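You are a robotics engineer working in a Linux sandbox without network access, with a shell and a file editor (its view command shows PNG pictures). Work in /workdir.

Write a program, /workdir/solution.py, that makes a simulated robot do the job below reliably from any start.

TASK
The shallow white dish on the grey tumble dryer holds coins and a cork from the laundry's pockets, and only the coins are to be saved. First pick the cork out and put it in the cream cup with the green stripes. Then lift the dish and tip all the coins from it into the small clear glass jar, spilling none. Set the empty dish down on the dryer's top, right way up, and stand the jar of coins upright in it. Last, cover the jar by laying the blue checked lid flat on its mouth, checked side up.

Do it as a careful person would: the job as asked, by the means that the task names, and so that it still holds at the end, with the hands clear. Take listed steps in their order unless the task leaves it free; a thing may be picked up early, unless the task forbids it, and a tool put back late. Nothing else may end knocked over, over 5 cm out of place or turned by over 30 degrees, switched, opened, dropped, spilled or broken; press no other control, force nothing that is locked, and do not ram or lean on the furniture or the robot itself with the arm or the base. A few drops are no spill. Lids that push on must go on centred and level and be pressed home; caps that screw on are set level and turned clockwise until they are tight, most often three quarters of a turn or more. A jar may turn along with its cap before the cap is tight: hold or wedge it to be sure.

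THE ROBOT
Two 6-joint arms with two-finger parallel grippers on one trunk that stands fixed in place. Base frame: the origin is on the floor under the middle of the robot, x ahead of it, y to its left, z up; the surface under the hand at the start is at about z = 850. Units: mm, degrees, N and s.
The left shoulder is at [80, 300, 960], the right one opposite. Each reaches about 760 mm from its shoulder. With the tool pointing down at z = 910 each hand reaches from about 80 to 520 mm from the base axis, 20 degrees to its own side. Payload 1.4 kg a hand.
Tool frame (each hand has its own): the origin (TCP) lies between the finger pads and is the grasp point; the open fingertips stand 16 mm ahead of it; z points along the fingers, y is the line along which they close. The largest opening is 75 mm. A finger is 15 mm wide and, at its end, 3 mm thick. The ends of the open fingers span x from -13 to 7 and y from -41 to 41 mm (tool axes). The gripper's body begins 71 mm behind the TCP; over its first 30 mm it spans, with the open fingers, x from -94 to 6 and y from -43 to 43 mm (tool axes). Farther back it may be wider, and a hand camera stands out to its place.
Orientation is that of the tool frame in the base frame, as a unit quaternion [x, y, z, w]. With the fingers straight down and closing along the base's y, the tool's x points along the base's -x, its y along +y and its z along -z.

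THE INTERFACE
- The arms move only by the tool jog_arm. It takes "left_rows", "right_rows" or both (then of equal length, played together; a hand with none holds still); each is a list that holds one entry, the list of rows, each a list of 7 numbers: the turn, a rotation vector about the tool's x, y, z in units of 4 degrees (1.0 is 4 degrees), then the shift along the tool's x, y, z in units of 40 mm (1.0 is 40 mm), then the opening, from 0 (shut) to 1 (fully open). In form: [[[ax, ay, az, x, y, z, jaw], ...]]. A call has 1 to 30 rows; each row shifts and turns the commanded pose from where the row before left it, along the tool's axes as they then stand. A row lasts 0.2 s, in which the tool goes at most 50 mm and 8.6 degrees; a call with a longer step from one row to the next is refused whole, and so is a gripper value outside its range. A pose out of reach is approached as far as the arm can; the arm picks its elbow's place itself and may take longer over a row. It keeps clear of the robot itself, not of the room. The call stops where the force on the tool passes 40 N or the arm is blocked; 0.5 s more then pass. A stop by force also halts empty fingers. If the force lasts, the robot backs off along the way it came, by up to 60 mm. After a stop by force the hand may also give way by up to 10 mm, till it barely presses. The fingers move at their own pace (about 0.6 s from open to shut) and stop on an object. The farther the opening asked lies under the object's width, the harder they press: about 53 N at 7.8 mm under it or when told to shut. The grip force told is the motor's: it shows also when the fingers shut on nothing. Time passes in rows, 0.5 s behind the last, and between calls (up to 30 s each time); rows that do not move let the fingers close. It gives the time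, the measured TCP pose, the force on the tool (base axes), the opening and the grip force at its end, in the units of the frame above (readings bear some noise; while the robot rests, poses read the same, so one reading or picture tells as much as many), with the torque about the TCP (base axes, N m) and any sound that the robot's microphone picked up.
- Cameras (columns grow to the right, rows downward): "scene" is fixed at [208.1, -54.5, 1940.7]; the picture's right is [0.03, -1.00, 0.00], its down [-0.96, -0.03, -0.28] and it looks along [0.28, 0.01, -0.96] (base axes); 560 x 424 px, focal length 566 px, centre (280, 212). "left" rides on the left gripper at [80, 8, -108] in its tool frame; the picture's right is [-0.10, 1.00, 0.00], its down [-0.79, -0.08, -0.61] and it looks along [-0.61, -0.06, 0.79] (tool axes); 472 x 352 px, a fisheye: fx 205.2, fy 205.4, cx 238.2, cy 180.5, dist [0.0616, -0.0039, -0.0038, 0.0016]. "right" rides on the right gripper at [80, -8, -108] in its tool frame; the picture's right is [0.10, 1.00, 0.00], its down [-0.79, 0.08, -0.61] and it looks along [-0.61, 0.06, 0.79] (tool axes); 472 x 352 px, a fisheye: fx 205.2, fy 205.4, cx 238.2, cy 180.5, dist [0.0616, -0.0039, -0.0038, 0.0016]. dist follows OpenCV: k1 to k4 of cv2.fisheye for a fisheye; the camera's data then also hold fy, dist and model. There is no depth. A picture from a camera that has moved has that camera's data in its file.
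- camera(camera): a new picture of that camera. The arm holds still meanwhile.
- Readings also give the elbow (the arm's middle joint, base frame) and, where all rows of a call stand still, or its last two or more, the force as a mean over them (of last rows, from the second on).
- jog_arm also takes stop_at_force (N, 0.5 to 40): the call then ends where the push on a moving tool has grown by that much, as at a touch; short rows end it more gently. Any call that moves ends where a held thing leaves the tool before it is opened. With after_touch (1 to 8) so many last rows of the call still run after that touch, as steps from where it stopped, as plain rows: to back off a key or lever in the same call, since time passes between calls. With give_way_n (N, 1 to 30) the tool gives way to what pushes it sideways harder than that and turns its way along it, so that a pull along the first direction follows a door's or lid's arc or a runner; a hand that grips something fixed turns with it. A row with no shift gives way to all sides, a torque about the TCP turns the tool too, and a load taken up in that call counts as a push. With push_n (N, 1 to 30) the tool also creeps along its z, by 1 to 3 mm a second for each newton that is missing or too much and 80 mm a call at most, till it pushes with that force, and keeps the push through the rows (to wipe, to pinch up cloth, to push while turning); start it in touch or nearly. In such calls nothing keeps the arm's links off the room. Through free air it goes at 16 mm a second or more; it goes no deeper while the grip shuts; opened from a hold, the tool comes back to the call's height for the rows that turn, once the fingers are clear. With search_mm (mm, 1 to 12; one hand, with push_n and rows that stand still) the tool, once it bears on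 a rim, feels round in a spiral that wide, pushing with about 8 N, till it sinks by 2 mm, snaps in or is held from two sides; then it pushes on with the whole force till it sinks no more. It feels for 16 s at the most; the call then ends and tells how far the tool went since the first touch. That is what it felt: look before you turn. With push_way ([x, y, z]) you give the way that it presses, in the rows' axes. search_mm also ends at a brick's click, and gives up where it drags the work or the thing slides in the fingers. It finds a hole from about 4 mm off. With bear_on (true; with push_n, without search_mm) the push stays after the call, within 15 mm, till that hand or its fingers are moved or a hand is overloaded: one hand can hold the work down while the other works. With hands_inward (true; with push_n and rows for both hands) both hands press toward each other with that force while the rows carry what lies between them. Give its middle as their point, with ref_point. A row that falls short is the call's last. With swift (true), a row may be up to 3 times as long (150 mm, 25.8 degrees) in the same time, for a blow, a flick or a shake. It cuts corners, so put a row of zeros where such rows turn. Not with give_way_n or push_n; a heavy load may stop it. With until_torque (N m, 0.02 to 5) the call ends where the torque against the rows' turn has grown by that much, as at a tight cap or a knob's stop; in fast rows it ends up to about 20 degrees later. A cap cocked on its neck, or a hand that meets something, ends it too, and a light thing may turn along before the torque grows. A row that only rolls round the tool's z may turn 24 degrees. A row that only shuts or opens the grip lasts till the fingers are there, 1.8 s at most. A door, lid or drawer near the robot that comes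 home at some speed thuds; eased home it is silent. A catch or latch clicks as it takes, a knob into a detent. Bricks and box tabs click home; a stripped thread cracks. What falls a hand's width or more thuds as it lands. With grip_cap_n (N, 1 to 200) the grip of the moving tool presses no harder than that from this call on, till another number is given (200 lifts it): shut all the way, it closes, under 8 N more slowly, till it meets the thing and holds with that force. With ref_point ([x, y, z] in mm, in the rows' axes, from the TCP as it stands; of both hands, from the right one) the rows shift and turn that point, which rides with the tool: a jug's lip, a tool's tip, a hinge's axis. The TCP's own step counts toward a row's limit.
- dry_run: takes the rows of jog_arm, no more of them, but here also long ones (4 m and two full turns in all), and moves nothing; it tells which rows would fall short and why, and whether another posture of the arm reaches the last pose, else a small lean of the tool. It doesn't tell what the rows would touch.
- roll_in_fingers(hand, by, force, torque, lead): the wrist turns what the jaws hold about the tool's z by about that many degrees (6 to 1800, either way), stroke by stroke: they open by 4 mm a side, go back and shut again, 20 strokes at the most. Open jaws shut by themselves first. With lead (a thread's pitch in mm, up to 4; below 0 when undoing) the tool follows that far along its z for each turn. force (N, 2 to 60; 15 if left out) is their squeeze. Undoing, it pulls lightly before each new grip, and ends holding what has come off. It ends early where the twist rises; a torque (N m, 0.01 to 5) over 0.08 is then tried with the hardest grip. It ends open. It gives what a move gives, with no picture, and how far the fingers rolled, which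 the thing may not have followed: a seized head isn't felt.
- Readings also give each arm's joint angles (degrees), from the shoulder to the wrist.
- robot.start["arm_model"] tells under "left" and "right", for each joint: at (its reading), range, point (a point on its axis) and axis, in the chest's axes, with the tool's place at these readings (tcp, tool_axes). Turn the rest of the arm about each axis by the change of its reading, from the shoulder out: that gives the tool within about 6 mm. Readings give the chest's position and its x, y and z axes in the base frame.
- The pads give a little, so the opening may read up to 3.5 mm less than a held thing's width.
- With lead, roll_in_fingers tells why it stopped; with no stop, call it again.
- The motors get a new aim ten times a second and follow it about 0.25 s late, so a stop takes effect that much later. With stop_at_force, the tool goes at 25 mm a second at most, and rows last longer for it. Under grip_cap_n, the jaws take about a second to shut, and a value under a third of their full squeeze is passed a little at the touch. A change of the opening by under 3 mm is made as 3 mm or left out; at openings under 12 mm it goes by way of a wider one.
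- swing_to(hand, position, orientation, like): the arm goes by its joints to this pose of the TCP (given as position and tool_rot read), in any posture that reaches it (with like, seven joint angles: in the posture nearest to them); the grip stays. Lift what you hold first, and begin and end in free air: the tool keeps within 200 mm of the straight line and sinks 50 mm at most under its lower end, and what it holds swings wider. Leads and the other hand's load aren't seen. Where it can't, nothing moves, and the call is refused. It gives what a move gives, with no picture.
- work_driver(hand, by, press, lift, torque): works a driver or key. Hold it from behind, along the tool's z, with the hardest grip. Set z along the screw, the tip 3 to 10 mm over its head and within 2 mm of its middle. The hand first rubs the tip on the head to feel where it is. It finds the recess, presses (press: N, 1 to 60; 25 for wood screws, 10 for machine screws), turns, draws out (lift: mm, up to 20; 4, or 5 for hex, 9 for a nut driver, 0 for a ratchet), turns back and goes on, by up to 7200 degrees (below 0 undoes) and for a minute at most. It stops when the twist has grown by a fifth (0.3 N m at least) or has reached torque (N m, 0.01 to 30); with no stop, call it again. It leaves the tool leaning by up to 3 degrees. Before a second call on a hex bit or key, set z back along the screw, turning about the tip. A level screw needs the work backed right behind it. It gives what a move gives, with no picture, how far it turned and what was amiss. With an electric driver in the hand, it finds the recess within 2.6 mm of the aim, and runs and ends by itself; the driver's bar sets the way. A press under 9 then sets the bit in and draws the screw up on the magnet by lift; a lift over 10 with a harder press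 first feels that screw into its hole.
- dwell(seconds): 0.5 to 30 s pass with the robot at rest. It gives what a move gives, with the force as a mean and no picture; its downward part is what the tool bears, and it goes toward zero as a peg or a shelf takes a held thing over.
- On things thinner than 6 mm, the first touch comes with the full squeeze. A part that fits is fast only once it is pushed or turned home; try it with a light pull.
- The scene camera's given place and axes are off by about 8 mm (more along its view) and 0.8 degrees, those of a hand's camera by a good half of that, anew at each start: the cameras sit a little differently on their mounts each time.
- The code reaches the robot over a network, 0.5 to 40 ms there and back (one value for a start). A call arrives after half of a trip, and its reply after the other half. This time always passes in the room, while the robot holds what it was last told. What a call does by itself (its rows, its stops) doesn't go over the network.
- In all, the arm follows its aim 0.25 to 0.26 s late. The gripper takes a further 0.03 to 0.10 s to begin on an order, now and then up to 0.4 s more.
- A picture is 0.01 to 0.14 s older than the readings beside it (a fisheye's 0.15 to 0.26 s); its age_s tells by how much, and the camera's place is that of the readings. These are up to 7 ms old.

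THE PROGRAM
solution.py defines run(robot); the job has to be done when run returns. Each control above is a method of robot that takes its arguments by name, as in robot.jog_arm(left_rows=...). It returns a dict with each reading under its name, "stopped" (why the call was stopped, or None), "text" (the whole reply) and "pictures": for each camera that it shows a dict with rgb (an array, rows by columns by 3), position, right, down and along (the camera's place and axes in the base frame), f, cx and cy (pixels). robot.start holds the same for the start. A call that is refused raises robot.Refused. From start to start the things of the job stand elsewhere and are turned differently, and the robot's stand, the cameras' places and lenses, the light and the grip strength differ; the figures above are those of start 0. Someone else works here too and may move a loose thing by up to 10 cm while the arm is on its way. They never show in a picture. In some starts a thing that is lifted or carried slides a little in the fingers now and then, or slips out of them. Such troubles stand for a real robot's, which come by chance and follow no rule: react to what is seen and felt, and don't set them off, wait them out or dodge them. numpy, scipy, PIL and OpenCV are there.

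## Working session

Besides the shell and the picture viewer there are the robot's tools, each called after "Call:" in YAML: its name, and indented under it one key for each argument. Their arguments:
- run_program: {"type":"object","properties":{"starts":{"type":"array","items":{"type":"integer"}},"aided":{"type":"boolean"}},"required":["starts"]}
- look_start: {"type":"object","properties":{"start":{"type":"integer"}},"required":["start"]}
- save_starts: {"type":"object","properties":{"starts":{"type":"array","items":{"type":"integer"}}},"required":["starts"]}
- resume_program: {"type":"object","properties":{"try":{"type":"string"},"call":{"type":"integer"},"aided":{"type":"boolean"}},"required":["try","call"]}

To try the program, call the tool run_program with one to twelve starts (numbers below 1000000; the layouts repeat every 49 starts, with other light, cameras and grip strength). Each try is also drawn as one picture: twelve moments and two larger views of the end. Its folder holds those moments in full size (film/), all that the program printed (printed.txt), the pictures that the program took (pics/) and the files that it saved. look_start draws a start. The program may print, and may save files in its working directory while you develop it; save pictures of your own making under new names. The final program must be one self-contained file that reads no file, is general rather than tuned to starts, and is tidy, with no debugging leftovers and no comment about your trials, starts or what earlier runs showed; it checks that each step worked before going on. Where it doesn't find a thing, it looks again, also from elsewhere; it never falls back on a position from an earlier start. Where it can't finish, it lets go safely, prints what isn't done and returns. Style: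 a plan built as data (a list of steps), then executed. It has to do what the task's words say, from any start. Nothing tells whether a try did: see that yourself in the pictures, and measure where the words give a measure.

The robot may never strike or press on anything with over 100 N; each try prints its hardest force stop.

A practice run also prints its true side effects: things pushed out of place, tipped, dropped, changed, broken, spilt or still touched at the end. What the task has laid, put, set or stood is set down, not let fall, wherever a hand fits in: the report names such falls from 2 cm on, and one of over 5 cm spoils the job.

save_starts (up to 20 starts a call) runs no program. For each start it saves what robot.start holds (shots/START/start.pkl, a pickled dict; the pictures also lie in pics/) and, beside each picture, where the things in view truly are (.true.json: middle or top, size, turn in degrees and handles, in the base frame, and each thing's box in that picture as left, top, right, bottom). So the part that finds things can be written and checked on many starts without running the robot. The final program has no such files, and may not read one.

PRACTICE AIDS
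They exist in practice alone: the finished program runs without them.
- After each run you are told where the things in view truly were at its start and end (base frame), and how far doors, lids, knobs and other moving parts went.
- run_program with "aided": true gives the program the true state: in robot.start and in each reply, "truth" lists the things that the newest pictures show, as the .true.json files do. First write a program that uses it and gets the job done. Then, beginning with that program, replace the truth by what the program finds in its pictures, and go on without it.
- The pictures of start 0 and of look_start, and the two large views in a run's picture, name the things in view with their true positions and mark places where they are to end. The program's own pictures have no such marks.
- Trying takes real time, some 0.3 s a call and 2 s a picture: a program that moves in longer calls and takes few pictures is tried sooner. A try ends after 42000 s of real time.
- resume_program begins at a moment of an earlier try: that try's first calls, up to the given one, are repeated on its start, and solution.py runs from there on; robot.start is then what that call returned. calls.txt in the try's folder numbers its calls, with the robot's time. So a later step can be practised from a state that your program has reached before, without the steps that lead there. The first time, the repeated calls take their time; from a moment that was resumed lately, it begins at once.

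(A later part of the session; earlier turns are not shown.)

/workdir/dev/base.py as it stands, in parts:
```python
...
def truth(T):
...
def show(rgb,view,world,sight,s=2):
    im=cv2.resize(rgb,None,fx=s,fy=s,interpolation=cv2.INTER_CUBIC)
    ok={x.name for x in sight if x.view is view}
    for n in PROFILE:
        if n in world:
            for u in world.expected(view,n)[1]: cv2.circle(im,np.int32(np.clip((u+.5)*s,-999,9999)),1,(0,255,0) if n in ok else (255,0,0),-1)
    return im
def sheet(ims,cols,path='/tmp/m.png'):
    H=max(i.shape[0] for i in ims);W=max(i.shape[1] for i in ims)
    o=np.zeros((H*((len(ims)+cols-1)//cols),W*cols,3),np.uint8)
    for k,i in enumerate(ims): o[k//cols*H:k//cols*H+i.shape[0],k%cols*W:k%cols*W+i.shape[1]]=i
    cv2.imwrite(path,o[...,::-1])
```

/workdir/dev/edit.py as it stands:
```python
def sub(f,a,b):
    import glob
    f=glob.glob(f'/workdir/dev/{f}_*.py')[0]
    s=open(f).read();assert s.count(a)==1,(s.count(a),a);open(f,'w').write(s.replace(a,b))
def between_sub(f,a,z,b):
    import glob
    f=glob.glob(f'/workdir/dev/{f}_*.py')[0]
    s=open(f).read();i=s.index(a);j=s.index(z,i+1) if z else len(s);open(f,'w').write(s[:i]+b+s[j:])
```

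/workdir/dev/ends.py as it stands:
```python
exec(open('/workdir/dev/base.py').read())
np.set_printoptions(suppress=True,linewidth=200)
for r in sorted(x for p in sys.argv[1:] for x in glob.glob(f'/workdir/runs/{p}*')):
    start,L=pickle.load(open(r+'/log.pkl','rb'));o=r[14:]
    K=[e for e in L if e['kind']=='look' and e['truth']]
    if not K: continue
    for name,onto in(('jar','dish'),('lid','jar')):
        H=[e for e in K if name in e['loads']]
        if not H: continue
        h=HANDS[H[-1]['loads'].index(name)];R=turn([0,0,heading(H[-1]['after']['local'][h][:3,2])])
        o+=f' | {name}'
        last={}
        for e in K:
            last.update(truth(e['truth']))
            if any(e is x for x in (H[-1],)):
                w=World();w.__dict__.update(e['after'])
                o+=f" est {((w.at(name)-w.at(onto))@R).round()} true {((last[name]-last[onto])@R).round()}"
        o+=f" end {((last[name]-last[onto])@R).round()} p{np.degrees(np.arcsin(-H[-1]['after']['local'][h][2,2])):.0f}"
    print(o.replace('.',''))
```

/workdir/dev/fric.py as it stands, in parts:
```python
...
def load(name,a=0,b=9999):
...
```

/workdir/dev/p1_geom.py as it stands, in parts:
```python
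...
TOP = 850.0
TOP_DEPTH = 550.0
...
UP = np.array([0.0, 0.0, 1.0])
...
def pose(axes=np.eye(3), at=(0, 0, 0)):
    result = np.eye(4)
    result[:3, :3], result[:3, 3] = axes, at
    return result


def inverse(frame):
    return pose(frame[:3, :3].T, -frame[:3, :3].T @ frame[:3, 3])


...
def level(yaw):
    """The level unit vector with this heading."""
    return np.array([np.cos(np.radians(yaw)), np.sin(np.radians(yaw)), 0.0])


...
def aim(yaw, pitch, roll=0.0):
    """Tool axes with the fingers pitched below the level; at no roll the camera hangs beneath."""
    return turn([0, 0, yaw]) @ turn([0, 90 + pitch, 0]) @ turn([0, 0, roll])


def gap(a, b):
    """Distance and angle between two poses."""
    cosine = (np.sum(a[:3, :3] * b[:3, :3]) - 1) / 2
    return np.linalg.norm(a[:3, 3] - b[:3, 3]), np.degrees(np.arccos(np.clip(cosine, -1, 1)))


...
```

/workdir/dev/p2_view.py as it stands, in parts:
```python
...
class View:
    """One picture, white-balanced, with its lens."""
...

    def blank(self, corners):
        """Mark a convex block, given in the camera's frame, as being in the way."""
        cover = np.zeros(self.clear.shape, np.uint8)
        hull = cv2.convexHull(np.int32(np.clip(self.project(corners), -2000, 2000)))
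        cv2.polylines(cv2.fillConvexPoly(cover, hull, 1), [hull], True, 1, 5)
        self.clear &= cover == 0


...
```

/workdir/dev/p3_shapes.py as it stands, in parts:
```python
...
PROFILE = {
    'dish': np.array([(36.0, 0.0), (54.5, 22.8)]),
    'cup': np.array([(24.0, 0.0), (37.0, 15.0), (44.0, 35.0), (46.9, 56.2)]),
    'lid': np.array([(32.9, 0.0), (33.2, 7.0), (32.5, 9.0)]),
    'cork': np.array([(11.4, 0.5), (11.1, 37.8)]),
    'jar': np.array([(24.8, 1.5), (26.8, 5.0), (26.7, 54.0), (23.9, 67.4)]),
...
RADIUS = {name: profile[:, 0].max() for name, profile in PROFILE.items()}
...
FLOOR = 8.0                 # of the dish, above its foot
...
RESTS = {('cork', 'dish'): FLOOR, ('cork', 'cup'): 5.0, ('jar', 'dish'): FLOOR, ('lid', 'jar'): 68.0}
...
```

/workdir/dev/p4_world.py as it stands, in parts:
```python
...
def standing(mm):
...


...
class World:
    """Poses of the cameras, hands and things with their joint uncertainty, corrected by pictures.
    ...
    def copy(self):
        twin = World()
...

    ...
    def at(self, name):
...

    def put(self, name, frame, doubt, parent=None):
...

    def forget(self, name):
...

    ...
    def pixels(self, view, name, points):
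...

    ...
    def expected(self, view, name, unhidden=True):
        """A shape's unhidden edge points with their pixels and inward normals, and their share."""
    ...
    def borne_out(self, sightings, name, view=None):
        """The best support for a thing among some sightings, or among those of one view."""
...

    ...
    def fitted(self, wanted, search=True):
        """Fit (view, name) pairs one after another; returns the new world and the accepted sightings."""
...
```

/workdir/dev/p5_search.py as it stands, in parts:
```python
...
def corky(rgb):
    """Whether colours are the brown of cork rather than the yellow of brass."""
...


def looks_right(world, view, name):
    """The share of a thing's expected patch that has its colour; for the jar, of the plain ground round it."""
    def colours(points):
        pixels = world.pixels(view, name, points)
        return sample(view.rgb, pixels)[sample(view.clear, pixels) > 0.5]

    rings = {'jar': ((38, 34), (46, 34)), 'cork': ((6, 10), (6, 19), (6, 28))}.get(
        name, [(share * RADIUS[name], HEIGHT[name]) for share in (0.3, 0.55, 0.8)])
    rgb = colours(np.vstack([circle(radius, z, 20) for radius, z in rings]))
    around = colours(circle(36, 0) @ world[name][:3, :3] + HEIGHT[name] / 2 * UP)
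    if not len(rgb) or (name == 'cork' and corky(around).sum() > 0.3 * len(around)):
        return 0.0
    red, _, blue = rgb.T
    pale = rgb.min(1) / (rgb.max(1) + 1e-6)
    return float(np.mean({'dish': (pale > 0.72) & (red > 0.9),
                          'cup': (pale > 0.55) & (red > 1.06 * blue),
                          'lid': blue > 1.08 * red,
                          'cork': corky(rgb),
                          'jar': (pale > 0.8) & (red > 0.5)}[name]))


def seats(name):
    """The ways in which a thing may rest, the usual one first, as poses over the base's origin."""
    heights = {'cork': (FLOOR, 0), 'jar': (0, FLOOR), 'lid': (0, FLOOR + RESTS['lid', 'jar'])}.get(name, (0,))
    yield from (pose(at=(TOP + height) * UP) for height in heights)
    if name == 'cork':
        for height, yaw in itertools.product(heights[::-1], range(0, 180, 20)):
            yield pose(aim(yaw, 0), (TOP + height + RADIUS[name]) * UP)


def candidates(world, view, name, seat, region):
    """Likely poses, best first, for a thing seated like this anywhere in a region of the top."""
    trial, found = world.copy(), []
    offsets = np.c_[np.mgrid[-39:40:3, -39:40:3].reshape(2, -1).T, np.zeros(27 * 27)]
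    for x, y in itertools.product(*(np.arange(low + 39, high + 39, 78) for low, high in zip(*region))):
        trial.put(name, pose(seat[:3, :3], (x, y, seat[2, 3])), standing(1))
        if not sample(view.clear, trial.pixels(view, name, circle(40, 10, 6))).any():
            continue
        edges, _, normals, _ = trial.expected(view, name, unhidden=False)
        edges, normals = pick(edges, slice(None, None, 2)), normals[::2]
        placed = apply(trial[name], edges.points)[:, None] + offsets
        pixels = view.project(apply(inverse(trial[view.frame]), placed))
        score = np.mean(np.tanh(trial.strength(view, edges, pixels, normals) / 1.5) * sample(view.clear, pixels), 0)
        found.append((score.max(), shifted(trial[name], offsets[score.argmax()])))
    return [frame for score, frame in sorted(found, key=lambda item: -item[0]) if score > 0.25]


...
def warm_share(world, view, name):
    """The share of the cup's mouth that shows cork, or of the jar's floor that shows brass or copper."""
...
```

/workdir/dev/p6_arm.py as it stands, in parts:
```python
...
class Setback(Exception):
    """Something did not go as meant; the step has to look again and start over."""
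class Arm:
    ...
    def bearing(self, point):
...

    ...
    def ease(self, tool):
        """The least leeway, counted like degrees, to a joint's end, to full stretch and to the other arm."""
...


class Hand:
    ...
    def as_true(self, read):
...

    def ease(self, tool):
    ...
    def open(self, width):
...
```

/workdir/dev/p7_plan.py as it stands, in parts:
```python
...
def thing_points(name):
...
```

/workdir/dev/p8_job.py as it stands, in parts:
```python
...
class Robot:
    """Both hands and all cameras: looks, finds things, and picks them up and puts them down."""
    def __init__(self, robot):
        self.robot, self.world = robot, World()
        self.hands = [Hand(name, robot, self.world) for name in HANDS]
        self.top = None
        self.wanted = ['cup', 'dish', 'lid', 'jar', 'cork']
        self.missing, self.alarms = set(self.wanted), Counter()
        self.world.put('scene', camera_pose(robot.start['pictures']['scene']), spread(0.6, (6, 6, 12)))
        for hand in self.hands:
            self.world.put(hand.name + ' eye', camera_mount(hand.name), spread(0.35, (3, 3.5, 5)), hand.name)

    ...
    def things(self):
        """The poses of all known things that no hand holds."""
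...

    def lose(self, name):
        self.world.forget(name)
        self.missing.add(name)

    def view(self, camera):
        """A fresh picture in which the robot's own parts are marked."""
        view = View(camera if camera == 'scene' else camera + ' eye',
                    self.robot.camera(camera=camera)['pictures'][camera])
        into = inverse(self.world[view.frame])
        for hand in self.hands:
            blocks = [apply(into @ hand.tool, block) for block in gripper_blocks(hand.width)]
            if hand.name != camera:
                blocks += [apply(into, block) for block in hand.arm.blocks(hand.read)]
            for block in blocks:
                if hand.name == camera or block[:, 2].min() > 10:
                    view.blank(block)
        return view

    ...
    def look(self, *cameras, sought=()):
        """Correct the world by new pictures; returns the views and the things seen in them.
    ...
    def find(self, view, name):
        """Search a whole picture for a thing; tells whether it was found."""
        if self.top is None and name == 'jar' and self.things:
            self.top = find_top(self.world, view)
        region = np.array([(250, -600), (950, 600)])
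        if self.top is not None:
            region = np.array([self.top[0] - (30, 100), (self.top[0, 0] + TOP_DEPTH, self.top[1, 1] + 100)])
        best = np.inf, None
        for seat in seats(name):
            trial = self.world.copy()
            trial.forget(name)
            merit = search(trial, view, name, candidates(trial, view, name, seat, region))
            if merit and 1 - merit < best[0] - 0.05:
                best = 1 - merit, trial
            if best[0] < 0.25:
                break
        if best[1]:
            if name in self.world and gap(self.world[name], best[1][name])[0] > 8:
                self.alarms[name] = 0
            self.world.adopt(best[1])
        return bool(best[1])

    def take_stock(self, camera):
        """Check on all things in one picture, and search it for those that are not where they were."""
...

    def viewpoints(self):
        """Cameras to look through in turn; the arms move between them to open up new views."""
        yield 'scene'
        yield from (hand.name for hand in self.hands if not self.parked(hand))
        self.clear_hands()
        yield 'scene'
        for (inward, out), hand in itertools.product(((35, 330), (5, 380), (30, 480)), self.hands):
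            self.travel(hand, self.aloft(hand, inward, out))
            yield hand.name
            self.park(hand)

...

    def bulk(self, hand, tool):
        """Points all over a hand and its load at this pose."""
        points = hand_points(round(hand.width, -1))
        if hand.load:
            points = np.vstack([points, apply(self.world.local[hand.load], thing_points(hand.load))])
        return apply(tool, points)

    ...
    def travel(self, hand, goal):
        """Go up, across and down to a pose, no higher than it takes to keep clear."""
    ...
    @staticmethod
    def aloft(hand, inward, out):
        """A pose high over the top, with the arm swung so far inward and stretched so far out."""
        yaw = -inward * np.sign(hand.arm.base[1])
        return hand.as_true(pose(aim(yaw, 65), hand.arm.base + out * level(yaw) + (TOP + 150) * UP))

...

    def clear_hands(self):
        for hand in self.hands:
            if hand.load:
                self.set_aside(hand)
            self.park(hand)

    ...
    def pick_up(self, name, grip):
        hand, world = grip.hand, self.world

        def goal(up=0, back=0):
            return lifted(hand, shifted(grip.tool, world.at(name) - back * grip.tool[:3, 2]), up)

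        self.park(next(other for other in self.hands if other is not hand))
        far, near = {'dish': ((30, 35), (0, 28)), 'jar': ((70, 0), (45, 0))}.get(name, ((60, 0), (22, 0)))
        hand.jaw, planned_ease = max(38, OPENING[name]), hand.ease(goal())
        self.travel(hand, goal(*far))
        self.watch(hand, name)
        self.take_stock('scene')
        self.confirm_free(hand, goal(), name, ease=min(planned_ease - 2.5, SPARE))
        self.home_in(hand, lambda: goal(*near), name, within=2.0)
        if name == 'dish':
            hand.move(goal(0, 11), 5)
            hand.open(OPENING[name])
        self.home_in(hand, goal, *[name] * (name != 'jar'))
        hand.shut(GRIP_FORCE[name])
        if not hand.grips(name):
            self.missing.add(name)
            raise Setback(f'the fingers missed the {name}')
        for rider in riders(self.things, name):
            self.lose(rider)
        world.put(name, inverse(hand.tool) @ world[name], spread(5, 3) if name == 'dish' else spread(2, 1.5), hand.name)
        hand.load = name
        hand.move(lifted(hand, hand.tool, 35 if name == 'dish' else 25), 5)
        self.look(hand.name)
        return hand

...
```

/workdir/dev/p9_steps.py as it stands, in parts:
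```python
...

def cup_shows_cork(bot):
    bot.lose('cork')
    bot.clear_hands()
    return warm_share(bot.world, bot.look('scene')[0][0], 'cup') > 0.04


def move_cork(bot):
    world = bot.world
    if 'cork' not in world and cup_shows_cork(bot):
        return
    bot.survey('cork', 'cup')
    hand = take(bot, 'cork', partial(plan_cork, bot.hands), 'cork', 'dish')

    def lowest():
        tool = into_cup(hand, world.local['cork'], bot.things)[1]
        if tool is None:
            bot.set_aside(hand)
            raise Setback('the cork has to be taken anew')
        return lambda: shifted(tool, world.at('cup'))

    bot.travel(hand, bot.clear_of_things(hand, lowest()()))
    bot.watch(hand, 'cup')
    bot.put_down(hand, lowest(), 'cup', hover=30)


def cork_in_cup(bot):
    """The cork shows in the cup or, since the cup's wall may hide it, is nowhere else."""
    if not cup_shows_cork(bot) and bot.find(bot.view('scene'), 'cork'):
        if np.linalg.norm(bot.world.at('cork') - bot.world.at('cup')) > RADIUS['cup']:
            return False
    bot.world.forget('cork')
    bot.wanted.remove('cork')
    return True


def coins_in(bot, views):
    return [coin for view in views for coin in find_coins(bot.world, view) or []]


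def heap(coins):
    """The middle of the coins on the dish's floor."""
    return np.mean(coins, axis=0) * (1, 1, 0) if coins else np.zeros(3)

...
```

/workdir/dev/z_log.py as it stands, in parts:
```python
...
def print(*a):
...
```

```bash
cd /workdir && head -24 runs/022_start60/trace.txt | cut -c1-220; O=1 python3 dev/pics.py 022_start60 hand 1 3 - $(grep -E "^#.* [rl]:" runs/022_start60/trace.txt | head -9 | cut -d' ' -f1 | tr -d '#')
```

```text
#15 16.8s get_ready>survey>take_stock 
#16 16.8s get_ready>survey>take_stock s:dish1.00 s:cup1.00 s:cork0.60 s:jar1.00 cork[-146  543   -9] dish[-17  -6  -1] jar[-15  -7   0]
#19 31.2s get_ready>survey>take_stock l:cup0.83 l:jar0.78 l:dish0.88 | dp [-8.9 -5.4 -1.2] dr [0.6 1.  2.2] w 75.0 cork[-143  545   -9] dish[-15  -4  -1] jar[-13  -6   0]
#20 31.2s move_cork>survey>take_stock s:dish1.00 s:cup1.00 s:lid1.00 s:cork0.61 s:jar0.94 cork[-142  542   -9] dish[-14  -6  -1] jar[-12  -7   0] lid[-13  -9  -1]
#23 36.9s move_cork>take>pick_up l:cup0.80 l:lid0.90 | dp [-14.1  -6.3   1.9] dr [-0.   0.4  2.5] w 48.0 cork[-140  545   -9] dish[-15  -4  -1] jar[-12  -5   0] lid[-11  -7  -1]
#24 36.9s move_cork>take>pick_up s:dish1.00 s:cup0.99 s:lid0.95 s:cork0.45 s:jar1.00 cork[-138  544   -9] dish[-15  -4  -1] jar[-11  -6   0] lid[-11  -8  -1]
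#25 36.9s move_cork>take>pick_up>take_stock s:dish1.00 s:cup0.99 s:lid0.95 s:jar1.00 cork[-138  543   -9] dish[-15  -4  -1] jar[-11  -6   0] lid[-11  -8  -1]
#30 49.5s move_cork>take>pick_up>home_in l:cup0.78 l:lid0.87 | dp [-14.6  -7.2   2.5] dr [-0.   0.4  2.6] w 48.0 cork[-141  556  -17] dish[-15  -4  -1] jar[-11  -6   0] lid[-10  -8  -1]
#31 49.5s move_cork>take>pick_up>home_in s:dish1.00 s:cup0.98 s:lid0.95 s:jar1.00 cork[-141  555  -17] dish[-15  -4  -1] jar[-11  -6   0] lid[-10  -9  -1]
  !! setback #31 move_cork>take>pick_up>home_in: ('the cork is not where it was',)
Setback: the cork is not where it was.
#36 56.5s move_cork>survey>take_stock s:dish1.00 s:cup0.98 s:lid0.95 s:cork0.69 s:jar1.00 cork[-140  551  -17] dish[-15  -4  -1] jar[-10  -6  -1] lid[-10  -9  -1]
#39 62.8s move_cork>take>pick_up l:cork0.59 | dp [ -8.9 -19.9   4.2] dr [0.4 1.6 1.6] w 48.0 cork[-149  556  -17] dish[-16  -4  -1] jar[-13  -6  -1] lid[-13  -8  -1]
#40 62.8s move_cork>take>pick_up>take_stock s:dish1.00 s:cup0.98 s:lid0.95 s:jar1.00 cork[-148  555  -17] dish[-15  -4  -1] jar[-12  -6  -1] lid[-13  -8  -1]
#45 67.6s move_cork>take>pick_up>home_in  | dp [ -8.7 -20.    4.2] dr [0.3 1.7 1.6] w 48.0 cork[-148  555  -17] dish[-15  -4  -1] jar[-12  -6  -1] lid[-13  -8  -1]
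#46 67.6s move_cork>take>pick_up>home_in s:dish1.00 s:cup0.98 s:lid0.95 s:jar1.00 cork[-148  555  -17] dish[-15  -4  -1] jar[-12  -6  -1] lid[-13  -8   0]
  !! setback #46 move_cork>take>pick_up>home_in: ('the cork is not where it was',)
Setback: the cork is not where it was.
#51 74.1s move_cork>survey>take_stock s:dish1.00 s:cup0.98 s:lid0.95 s:cork0.99 s:jar1.00 cork[-141  568  -17] dish[-15  -4  -1] jar[-12  -6  -1] lid[-13  -9   0]
#54 77.4s move_cork>take>pick_up l:cork0.46 | dp [ -2.8 -14.9  10.8] dr [0.9 2.1 1.2] w 48.0 cork[-150  568  -17] dish[-15  -4  -1] jar[-12  -6  -1] lid[-13  -9   0]
#55 77.4s move_cork>take>pick_up>take_stock s:dish1.00 s:cup0.98 s:lid0.96 s:cork0.66 s:jar1.00 cork[-145  568  -17] dish[-15  -4  -1] jar[-12  -6  -1] lid[-13  -9   0]
#58 80.7s move_cork>take>pick_up>home_in  | dp [ -1.3 -14.8  10.9] dr [1.1 2.  1.1] w 48.0 cork[-145  568  -17] dish[-15  -4  -1] jar[-12  -6  -1] lid[-13  -9   0]
#59 80.7s move_cork>take>pick_up>home_in s:dish1.00 s:cup0.98 s:lid0.95 s:jar1.00 cork[-144  568  -17] dish[-15  -4  -1] jar[-12  -6  -1] lid[-13  -9   0]
#66 86.4s move_cork>take>pick_up>home_in  | dp [ -1.1 -15.   10.9] dr [1.1 2.1 1.1] w 47.5 cork[-144  568  -17] dish[-15  -4  -1] jar[-12  -6  -1] lid[-13  -9   0]
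```

View /tmp/m.png

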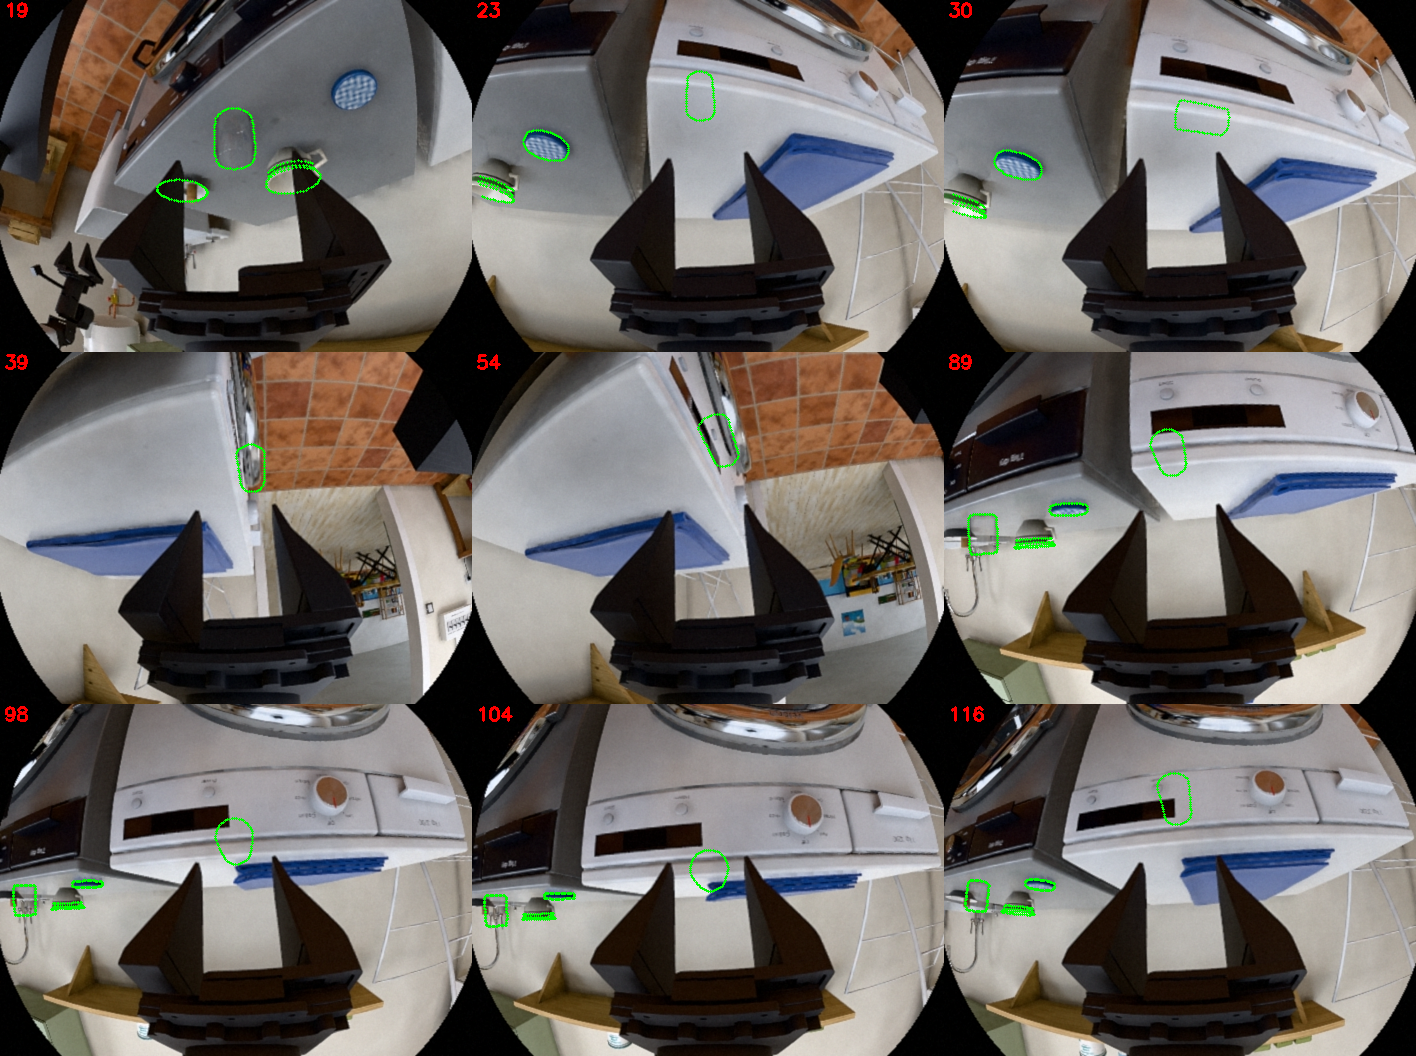

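```bash
cd /workdir && O=1 python3 dev/pics.py 022_start60 scene 1.6 1 - 16
```

```text
(no output)
```

View /tmp/m.png

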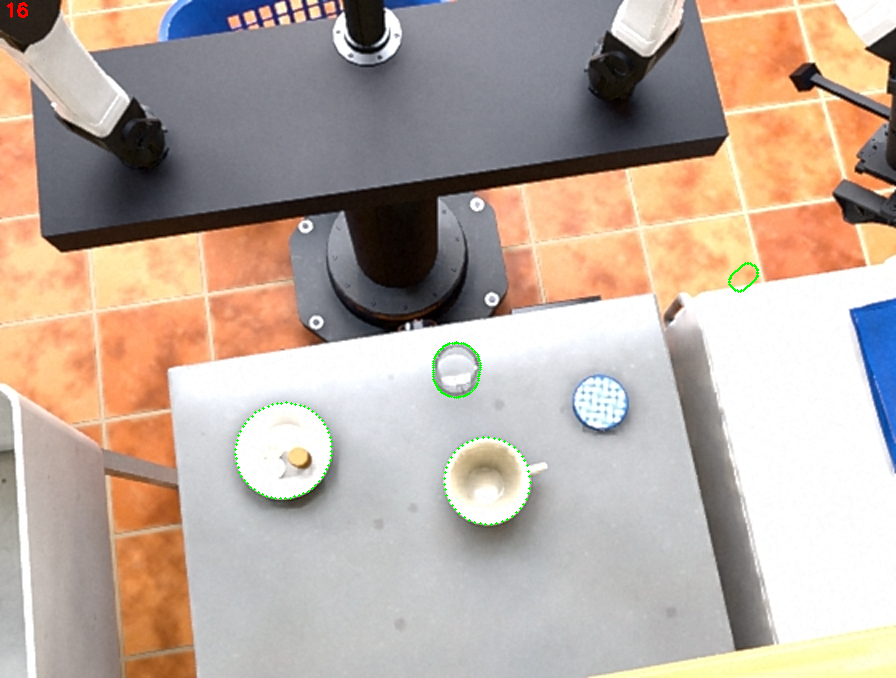

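Call:
save_starts:
  starts: [49,50,51,52,53,54,55,56,57,58,59,60,61,62,63,64,65,66,67,68]

```text
shots/49: start.pkl, pics/000_scene.true.json, pics/000_right.true.json, pics/000_left.true.json
shots/50: start.pkl, pics/000_scene.true.json, pics/000_right.true.json, pics/000_left.true.json
shots/51: start.pkl, pics/000_scene.true.json, pics/000_right.true.json, pics/000_left.true.json
shots/52: start.pkl, pics/000_scene.true.json, pics/000_right.true.json, pics/000_left.true.json
shots/53: start.pkl, pics/000_scene.true.json, pics/000_right.true.json, pics/000_left.true.json
shots/54: start.pkl, pics/000_scene.true.json, pics/000_right.true.json, pics/000_left.true.json
shots/55: start.pkl, pics/000_scene.true.json, pics/000_right.true.json, pics/000_left.true.json
shots/56: start.pkl, pics/000_scene.true.json, pics/000_right.true.json, pics/000_left.true.json
shots/57: start.pkl, pics/000_scene.true.json, pics/000_right.true.json, pics/000_left.true.json
shots/58: start.pkl, pics/000_scene.true.json, pics/000_right.true.json, pics/000_left.true.json
shots/59: start.pkl, pics/000_scene.true.json, pics/000_right.true.json, pics/000_left.true.json
shots/60: start.pkl, pics/000_scene.true.json, pics/000_right.true.json, pics/000_left.true.json
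shots/61: start.pkl, pics/000_scene.true.json, pics/000_right.true.json, pics/000_left.true.json
shots/62: start.pkl, pics/000_scene.true.json, pics/000_right.true.json, pics/000_left.true.json
shots/63: start.pkl, pics/000_scene.true.json, pics/000_right.true.json, pics/000_left.true.json
shots/64: start.pkl, pics/000_scene.true.json, pics/000_right.true.json, pics/000_left.true.json
shots/65: start.pkl, pics/000_scene.true.json, pics/000_right.true.json, pics/000_left.true.json
shots/66: start.pkl, pics/000_scene.true.json, pics/000_right.true.json, pics/000_left.true.json
shots/67: start.pkl, pics/000_scene.true.json, pics/000_right.true.json, pics/000_left.true.json
shots/68: start.pkl, pics/000_scene.true.json, pics/000_right.true.json, pics/000_left.true.json
```

Call:
save_starts:
  starts: [69,70,71,72,73,74,75,76,77,78,98,99,100,101,102,103,104,105,106,107]

```text
shots/69: start.pkl, pics/000_scene.true.json, pics/000_right.true.json, pics/000_left.true.json
shots/70: start.pkl, pics/000_scene.true.json, pics/000_right.true.json, pics/000_left.true.json
shots/71: start.pkl, pics/000_scene.true.json, pics/000_right.true.json, pics/000_left.true.json
shots/72: start.pkl, pics/000_scene.true.json, pics/000_right.true.json, pics/000_left.true.json
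shots/73: start.pkl, pics/000_scene.true.json, pics/000_right.true.json, pics/000_left.true.json
shots/74: start.pkl, pics/000_scene.true.json, pics/000_right.true.json, pics/000_left.true.json
shots/75: start.pkl, pics/000_scene.true.json, pics/000_right.true.json, pics/000_left.true.json
shots/76: start.pkl, pics/000_scene.true.json, pics/000_right.true.json, pics/000_left.true.json
shots/77: start.pkl, pics/000_scene.true.json, pics/000_right.true.json, pics/000_left.true.json
shots/78: start.pkl, pics/000_scene.true.json, pics/000_right.true.json, pics/000_left.true.json
shots/98: start.pkl, pics/000_scene.true.json, pics/000_right.true.json, pics/000_left.true.json
shots/99: start.pkl, pics/000_scene.true.json, pics/000_right.true.json, pics/000_left.true.json
shots/100: start.pkl, pics/000_scene.true.json, pics/000_right.true.json, pics/000_left.true.json
shots/101: start.pkl, pics/000_scene.true.json, pics/000_right.true.json, pics/000_left.true.json
shots/102: start.pkl, pics/000_scene.true.json, pics/000_right.true.json, pics/000_left.true.json
shots/103: start.pkl, pics/000_scene.true.json, pics/000_right.true.json, pics/000_left.true.json
shots/104: start.pkl, pics/000_scene.true.json, pics/000_right.true.json, pics/000_left.true.json
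shots/105: start.pkl, pics/000_scene.true.json, pics/000_right.true.json, pics/000_left.true.json
shots/106: start.pkl, pics/000_scene.true.json, pics/000_right.true.json, pics/000_left.true.json
shots/107: start.pkl, pics/000_scene.true.json, pics/000_right.true.json, pics/000_left.true.json
```

Call:
save_starts:
  starts: [108,109,110,111,112,113,114,115,116,117,118,119,120,121,122,123,124,125,126,127]

```text
shots/108: start.pkl, pics/000_scene.true.json, pics/000_right.true.json, pics/000_left.true.json
shots/109: start.pkl, pics/000_scene.true.json, pics/000_right.true.json, pics/000_left.true.json
shots/110: start.pkl, pics/000_scene.true.json, pics/000_right.true.json, pics/000_left.true.json
shots/111: start.pkl, pics/000_scene.true.json, pics/000_right.true.json, pics/000_left.true.json
shots/112: start.pkl, pics/000_scene.true.json, pics/000_right.true.json, pics/000_left.true.json
shots/113: start.pkl, pics/000_scene.true.json, pics/000_right.true.json, pics/000_left.true.json
shots/114: start.pkl, pics/000_scene.true.json, pics/000_right.true.json, pics/000_left.true.json
shots/115: start.pkl, pics/000_scene.true.json, pics/000_right.true.json, pics/000_left.true.json
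shots/116: start.pkl, pics/000_scene.true.json, pics/000_right.true.json, pics/000_left.true.json
shots/117: start.pkl, pics/000_scene.true.json, pics/000_right.true.json, pics/000_left.true.json
shots/118: start.pkl, pics/000_scene.true.json, pics/000_right.true.json, pics/000_left.true.json
shots/119: start.pkl, pics/000_scene.true.json, pics/000_right.true.json, pics/000_left.true.json
shots/120: start.pkl, pics/000_scene.true.json, pics/000_right.true.json, pics/000_left.true.json
shots/121: start.pkl, pics/000_scene.true.json, pics/000_right.true.json, pics/000_left.true.json
shots/122: start.pkl, pics/000_scene.true.json, pics/000_right.true.json, pics/000_left.true.json
shots/123: start.pkl, pics/000_scene.true.json, pics/000_right.true.json, pics/000_left.true.json
shots/124: start.pkl, pics/000_scene.true.json, pics/000_right.true.json, pics/000_left.true.json
shots/125: start.pkl, pics/000_scene.true.json, pics/000_right.true.json, pics/000_left.true.json
shots/126: start.pkl, pics/000_scene.true.json, pics/000_right.true.json, pics/000_left.true.json
shots/127: start.pkl, pics/000_scene.true.json, pics/000_right.true.json, pics/000_left.true.json
```

```bash
cd /workdir && cat dev/t_scene.py
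```

```text
exec(open('/workdir/dev/base.py').read())
for s in range(30):
    d=pickle.load(open(f'shots/{s}/start.pkl','rb'));TT=json.load(open(f'shots/{s}/pics/000_scene.true.json'))['things'];T=truth(TT)
    p=d['pictures']['scene'];v=View('scene',p);W=World();W.put('scene',campose(p),spread(.6,(6,6,12)))
    o='';reg=np.array([(250,-600),(950,600)]);M={}
    for n in('cup','dish','lid','jar','cork'):
        if n=='jar': reg=find_top(W,v)
        M[n]=search(W,v,n,candidates(W,v,n,pose(at=(0,0,TOP+8*(n=='cork'))),reg))
    E={n:(W.at(n)-T[n])[:2] for n in M if M[n]};off=np.median(list(E.values()),0)
    c=np.array([x for x in TT if 'top' in x][0]['top'][:2])
    print(s,off.round(),'worst',round(max(np.linalg.norm(e-off) for e in E.values()),1),{n:round(float(m),2) for n,m in M.items() if m<.8},np.int32(reg-c-off).ravel())
```

```bash
cd /workdir && cat > dev/t_scene.py <<'E'
exec(open('/workdir/dev/base.py').read())
import os,multiprocessing as mp
cv2.setNumThreads(0)
class Fake:
    def __init__(s,d): s.start=d
    def camera(s,camera): return s.start
def one(s):
    d=pickle.load(open(f'shots/{s}/start.pkl','rb'));TT=json.load(open(f'shots/{s}/pics/000_scene.true.json'))['things'];T=truth(TT)
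    bot=Robot(Fake(d));v=bot.take_stock('scene');W=bot.world
    E={n:(W.at(n)-T[n]) for n in PROFILE if n in W and n in T};off=np.median(list(E.values()),0)
    bad={n:int(np.linalg.norm(e-off)) for n,e in E.items() if np.linalg.norm(e-off)>5}
    bad.update({n:'phantom' for n in PROFILE if n in W and n not in T})
    W2=W.copy()
    for n in T:
        if n not in W or n in bad: W2.put(n,pose(at=T[n]+off),standing(3))
    for n in T:
        if n not in W:
            sh=W2.expected(v,n)[3]
            if sh>.55:
                f,seen=W2.fitted([(v,n)],search=False);bad[n]=f'MISS sh{sh:.2f} sup{f.borne_out(seen,n):.2f} col{looks_right(f,v,n):.2f}'
    c=np.array([x for x in TT if 'top' in x][0]['top'][:2]);r=np.int32(bot.top-c-off[:2]).ravel()
    if r[0]<-295 or r[1]<-310 or r[3]>310 or r[0]>-240: bad['top']=r.tolist()
    pickle.dump((W2.__dict__,v.clear,bot.top),open(f'shots/{s}/world.pkl','wb'))
    return s,bad
S=list(map(int,sys.argv[1:])) or sorted(map(int,os.listdir('shots')))
with mp.Pool(2) as p:
    for s,bad in p.imap(one,S):
        if bad: print(s,bad,flush=True)
E
time OMP_NUM_THREADS=1 python3 dev/t_scene.py
cat > /tmp/c.py <<'E'
exec(open('/workdir/dev/base.py').read())
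import os
ims=[]
for s in sorted(map(int,os.listdir('shots'))):
    p=pickle.load(open(f'shots/{s}/start.pkl','rb'))['pictures']['scene'];w=World();wd,clear,top=pickle.load(open(f'shots/{s}/world.pkl','rb'));w.__dict__.update(wd);v=View('scene',p);v.clear=clear
    if 'dish' not in w or w.expected(v,'dish')[3]<.6: continue
    P=w.pixels(v,'dish',thing_points('dish'));u=(P.min(0)+P.max(0))/2;size=110;k=size/np.ptp(P,axis=0).max()/1.1;M=np.array([[k,0,size/2-k*u[0]],[0,k,size/2-k*u[1]]])
    im=cv2.warpAffine(np.asarray(p['rgb']),M,(size,size),flags=cv2.INTER_CUBIC);cv2.putText(im,str(s),(2,12),0,.4,(255,0,0),1);ims.append(im)
sheet(ims,12)
E
python3 /tmp/c.py
```

```text
12 {'cup': 5}
60 {'cork': 'MISS sh1.00 sup1.00 col0.12'}
61 {'cork': 222, 'jar': 164}
75 {'cup': 'MISS sh1.00 sup0.00 col0.48'}
76 {'cup': 'MISS sh1.00 sup0.00 col0.13'}
119 {'lid': 5}
124 {'lid': 5}
real	2m16.592s
user	4m20.190s
sys	0m0.729s
```

View /tmp/m.png

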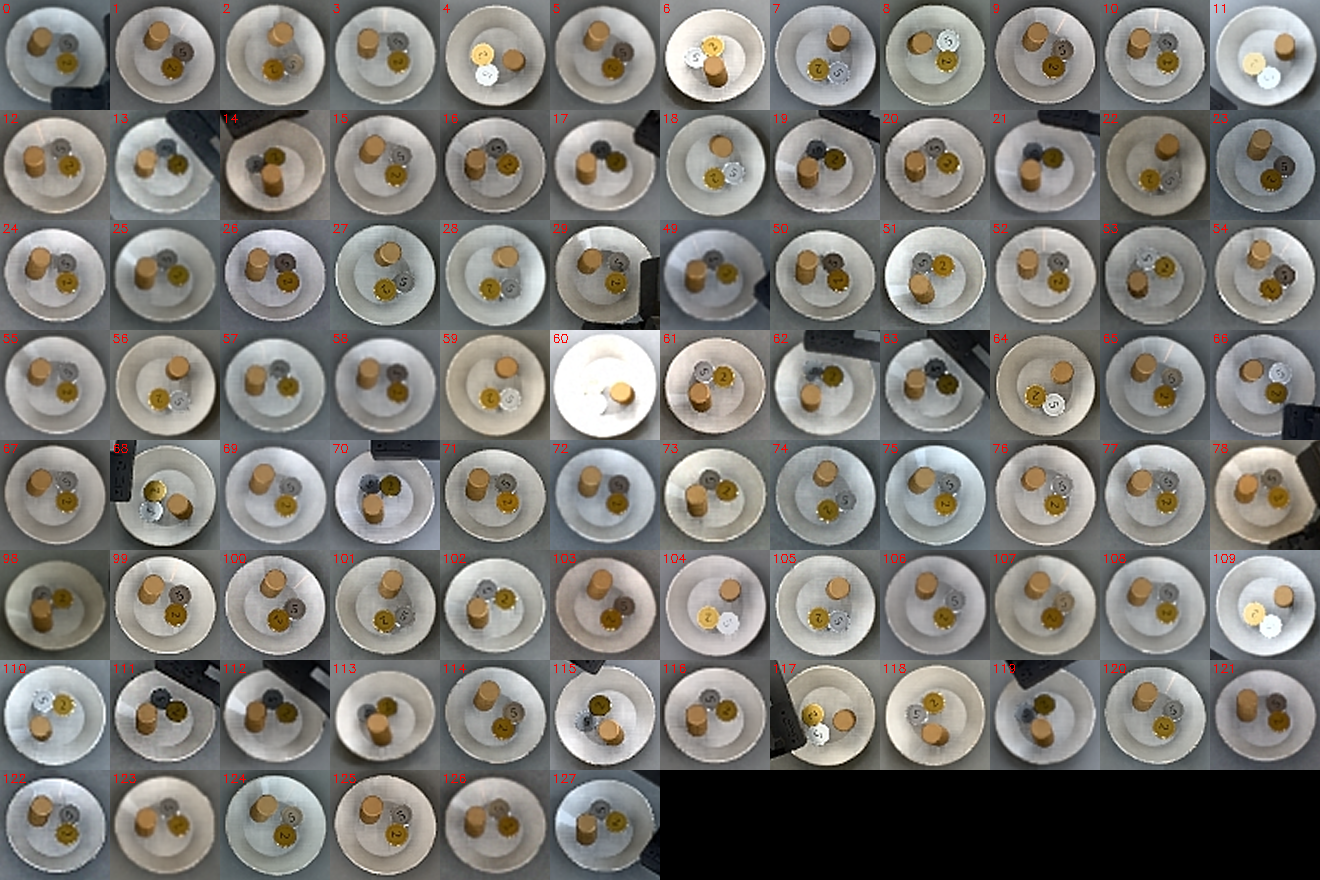

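```bash
cd /workdir && cat > /tmp/c.py <<'E'
exec(open('/workdir/dev/base.py').read())
class Fake:
    def __init__(s,d): s.start=d
    def camera(s,camera): return s.start
ims=[]
for s in map(int,sys.argv[1:]):
    d=pickle.load(open(f'shots/{s}/start.pkl','rb'));bot=Robot(Fake(d));v=bot.take_stock('scene')
    ims.append(show(np.asarray(d['pictures']['scene']['rgb']),v,bot.world,[],1))
    T=truth(json.load(open(f'shots/{s}/pics/000_scene.true.json'))['things']);print(s,{n:(T[n].round().tolist(),bot.world.at(n).round().tolist() if n in bot.world else None) for n in T})
sheet(ims,3)
E
python3 /tmp/c.py 61 75 76
```

```text
61 {'cork': ([512.0, 128.0, 858.0], [310.0, 126.0, 861.0]), 'cup': ([761.0, 283.0, 850.0], [779.0, 283.0, 850.0]), 'dish': ([500.0, 110.0, 850.0], [520.0, 112.0, 850.0]), 'jar': ([354.0, 207.0, 850.0], [517.0, 127.0, 858.0]), 'lid': ([438.0, 377.0, 850.0], [459.0, 377.0, 850.0])}
75 {'cork': ([688.0, -152.0, 858.0], [687.0, -165.0, 858.0]), 'cup': ([818.0, -123.0, 850.0], None), 'dish': ([676.0, -170.0, 850.0], [674.0, -183.0, 850.0]), 'jar': ([558.0, -60.0, 850.0], [557.0, -73.0, 850.0]), 'lid': ([625.0, 155.0, 850.0], [622.0, 142.0, 850.0])}
76 {'cork': ([639.0, -52.0, 858.0], [624.0, -55.0, 858.0]), 'cup': ([809.0, 131.0, 850.0], None), 'dish': ([627.0, -70.0, 850.0], [611.0, -72.0, 850.0]), 'jar': ([571.0, 144.0, 850.0], [559.0, 142.0, 850.0]), 'lid': ([614.0, 265.0, 850.0], [603.0, 263.0, 850.0])}
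```

View /tmp/m.png

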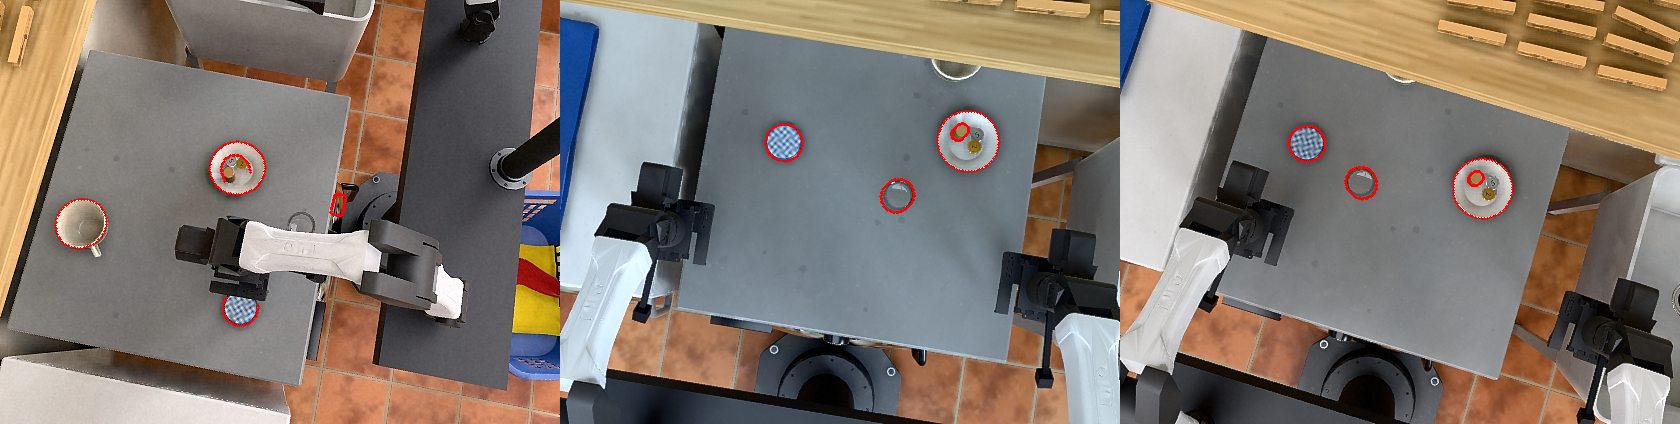

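```bash
cd /workdir && cat > /tmp/e.py <<'E'
exec(open('/workdir/dev/edit.py').read())
sub('p2','''    def blank(self, corners):''','''    def blank_room(self):
        """Mark all large brown areas: the floor, and the shelf that may hang in front of the top."""
        brown = cv2.GaussianBlur(0.7 * self.rgb[..., 0] - self.rgb[..., 2], (0, 0), 1.5) > 0
        labels = ndimage.label(ndimage.binary_opening(brown, iterations=3))[0]
        self.clear &= ~ndimage.binary_dilation((labels > 0) & (np.bincount(labels.ravel())[labels] > 3500), iterations=2)

    def blank(self, corners):''')
between_sub('p5','def seats(name):','def candidates(','''def seats(name, handled):
    """The ways in which a thing may rest, the usual one first, as poses over the base's origin."""
    heights = {'cork': (FLOOR, 0), 'jar': (0, FLOOR), 'lid': (0, FLOOR + RESTS['lid', 'jar'])}.get(name, (0,))
    heights = heights if handled else heights[:1]
    yield from (pose(at=(TOP + height) * UP) for height in heights)
    if name == 'cork':
        for height, yaw in itertools.product(heights[::-1], range(0, 180, 20)):
            yield pose(aim(yaw, 0), (TOP + height + RADIUS[name]) * UP)


''')
sub('p5','''        found.append((score.max(),''','''        score *= np.all(offsets[:, :2] + (x, y) <= region[1], axis=1)
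        found.append((score.max(),''')
sub('p5',"(name == 'cork' and corky(around).sum() > 0.3 * len(around))","(name == 'cork' and np.sum(around[:, 2] < 0.6 * around[:, 0] + 0.1) > 0.3 * len(around))")
sub('p8',"        into = inverse(self.world[view.frame])\n","        if camera == 'scene':\n            view.blank_room()\n        into = inverse(self.world[view.frame])\n")
sub('p8',"self.top[0] - (30, 100), (self.top[0, 0] + TOP_DEPTH, self.top[1, 1] + 100)","self.top[0] - (0, 60), (self.top[0, 0] + TOP_DEPTH, self.top[1, 1] + 60)")
sub('p8',"seats(name):","seats(name, name in self.handled):")
sub('p8',"        self.missing, self.alarms = set(self.wanted), Counter()\n","        self.missing, self.handled, self.last_place, self.alarms = set(self.wanted), set(), {}, Counter()\n")
sub('p8',"        self.park(next(other","        self.handled.add(name)\n        self.park(next(other")
sub('p8','''    def lose(self, name):
''','''    def lose(self, name):
        if name in self.world:
            self.last_place[name] = self.world.at(name)
''')
between_sub('p8','    def viewpoints(self):','    def bulk(','''    def viewpoints(self, needed):
        """Cameras to look through in turn; the arms move between them to open up new views."""
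        yield 'scene'
        yield from (hand.name for hand in self.hands if not self.parked(hand))
        self.clear_hands()
        yield 'scene'
        places = {**self.last_place, **{name: frame[:3, 3] for name, frame in self.things.items()}}
        places.setdefault('cork', places.get('dish'))
        middle = 0.0 if self.top is None else self.top[:, 1].mean()
        likely = [places[name] for name in needed if name in self.missing and places.get(name) is not None]
        for place in likely + [np.array([x, middle + y, TOP]) for x in (780, 480) for y in (-130, 130)]:
            hand = min(self.hands, key=lambda each: np.linalg.norm(place - each.arm.base))
            out = np.clip(np.linalg.norm((place - hand.arm.base)[:2]) - 120, 340, 540)
            self.travel(hand, self.aloft(hand, hand.arm.bearing(place), out, 52))
            yield hand.name
            self.park(hand)

    def survey(self, *needed):
        for camera in self.viewpoints(needed):
            self.take_stock(camera)
            lost = [name for name in needed if name in self.missing]
            if not lost:
                return
        raise Setback(f'the {lost[0]} was not found')

''')
between_sub('p8','    def aloft(','    def clear_hands(','''    def aloft(hand, bearing=None, out=330, pitch=65):
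        """A pose high over the top, so far out along a bearing; without one, off to the hand's own side."""
        yaw = 40 * np.sign(hand.arm.base[1]) if bearing is None else bearing
        return hand.as_true(pose(aim(yaw, pitch), hand.arm.base + out * level(yaw) + (TOP + 150) * UP))

    def parked(self, hand):
        return gap(hand.tool, self.aloft(hand))[0] < 30

    def park(self, hand):
        if not self.parked(hand):
            self.travel(hand, self.aloft(hand))

''')
between_sub('p9','def cup_shows_cork(','def move_cork(','')
sub('p9',"and cup_shows_cork(bot):\n        return\n    bot.survey","and cork_in_cup(bot):\n        return\n    bot.survey")
between_sub('p9','def cork_in_cup(','def coins_in(','''def cork_in_cup(bot):
    """The cork shows in the cup or, since the cup's wall may hide it, left the hand there and is nowhere else."""
    def over_cup(place):
        return np.linalg.norm((place - bot.world.at('cup'))[:2]) < RADIUS['cup']

    bot.lose('cork')
    bot.clear_hands()
    view = bot.look('scene')[0][0]
    if warm_share(bot.world, view, 'cup') < 0.04:
        if not over_cup(bot.world.at('cork') if bot.find(view, 'cork') else bot.last_place['cork']):
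            return False
    bot.world.forget('cork')
    bot.wanted = [name for name in bot.wanted if name != 'cork']
    return True


''')
E
python3 /tmp/e.py; OMP_NUM_THREADS=1 python3 dev/t_scene.py; python3 dev/ends.py 021 022; cat > /tmp/a.py <<'E'
exec(open('/workdir/dev/base.py').read())
class Rb: pass
r=Rb();r.start=pickle.load(open(f'shots/0/start.pkl','rb'));b=Robot(r);h=b.hands[0]
print([(o,y,round(h.ease(b.aloft(h,y,o,52)))) for o in(340,440,540) for y in (0,-45)])
E
python3 /tmp/a.py
```

```text
12 {'cup': 5}
56 {'cork': 'MISS sh1.00 sup1.00 col1.00'}
60 {'cork': 'MISS sh1.00 sup1.00 col0.12'}
104 {'cork': 'MISS sh1.00 sup1.00 col1.00'}
105 {'cork': 'MISS sh1.00 sup1.00 col1.00'}
119 {'lid': 5}
021_start19 | jar est [ 1  0 14] true [ 2 -0 14] end [3 0 8] p63 | lid est [ 1  0 72] true [-2  0 74] end [ 0  0 68] p54
021_start2 | jar est [ 1 -0 16] true [-1  1 13] end [ 6 -1  8] p35 | lid est [ 5 -1 77] true [ 4 -2 78] end [ 2 -2 68] p38
021_start20 | jar est [ 1  1 14] true [-0  1 15] end [2 1 8] p69
021_start21 | jar est [ 2  1 13] true [ 2  1 13] end [2 0 8] p68 | lid est [-0  0 76] true [-2  1 77] end [ 3  0 68] p61
021_start22 | jar est [ 1 -0 13] true [ 1 -1 14] end [ 1 -1  8] p70 | lid est [ 3  1 75] true [ 2  1 76] end [ 2 -1 68] p60
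021_start23 | jar est [ 2 -0 15] true [ 3 -1 14] end [ 0 -2  8] p59 | lid est [ 2 -0 73] true [ 1 -1 73] end [ 1 -2 68] p61
021_start24 | jar est [ 1  1 16] true [ 1  1 16] end [2 1 8] p68 | lid est [ 1 -1 75] true [-1  1 75] end [ 1  1 68] p67
021_start25 | jar est [ 2  0 14] true [ 0 -1 16] end [ 1 -0  8] p69 | lid est [ 2 -0 74] true [-0 -1 74] end [ 1 -1 68] p60
022_start20 | jar est [ 1 -1 16] true [ 1 -1 16] end [ 4 -2  8] p66 | lid est [ 1 -1 74] true [-2 -1 75] end [ 0 -1 68] p64
022_start26 | jar est [-0  0  9] true [ 2 -1  8] end [ 1 -0  8] p62 | lid est [ 2 -1 75] true [-2 -1 76] end [-1  0 68] p55
022_start27 | jar est [-1 -1 17] true [-2 -1  9] end [ 9 -3  8] p55 | lid est [ 3 -1 75] true [-1 -0 76] end [-1 -0 68] p60
022_start28 | jar est [ 2  2 12] true [ 3  1 12] end [ 3 -1  8] p69 | lid est [ 0 -0 70] true [-0 -1 70] end [ 3 -2 68] p39
022_start29 | jar est [ 1  0 15] true [ 3 -1 14] end [ 3 -1  8] p62 | lid est [ 1 -1 75] true [-2 -2 75] end [ 2 -2 68] p68
022_start49 | jar est [ 2  1 14] true [ 3  1 14] end [ 2 -1  8] p68 | lid est [ 1 -1 76] true [-2 -2 76] end [-0 -2 68] p67
022_start50 | jar est [ 2  1 16] true [ 4  2 15] end [4 2 8] p54 | lid est [ 3  0 73] true [-4  0 73] end [-6 -0 68] p41
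022_start54 | jar est [ 2  1 20] true [ 3  1 14] end [8 2 8] p59 | lid est [ 1  0 71] true [-5  0 72] end [-4  1 68] p42
022_start58 | jar est [-0 -2 13] true [ 1 -1 12] end [ 5 -1  8] p49 | lid est [ 2 -1 77] true [-2  0 78] end [-2  0 68] p60
022_start60
[(340, 0, 49), (340, -45, 44), (440, 0, 31), (440, -45, 31), (540, 0, 11), (540, -45, 11)]
```

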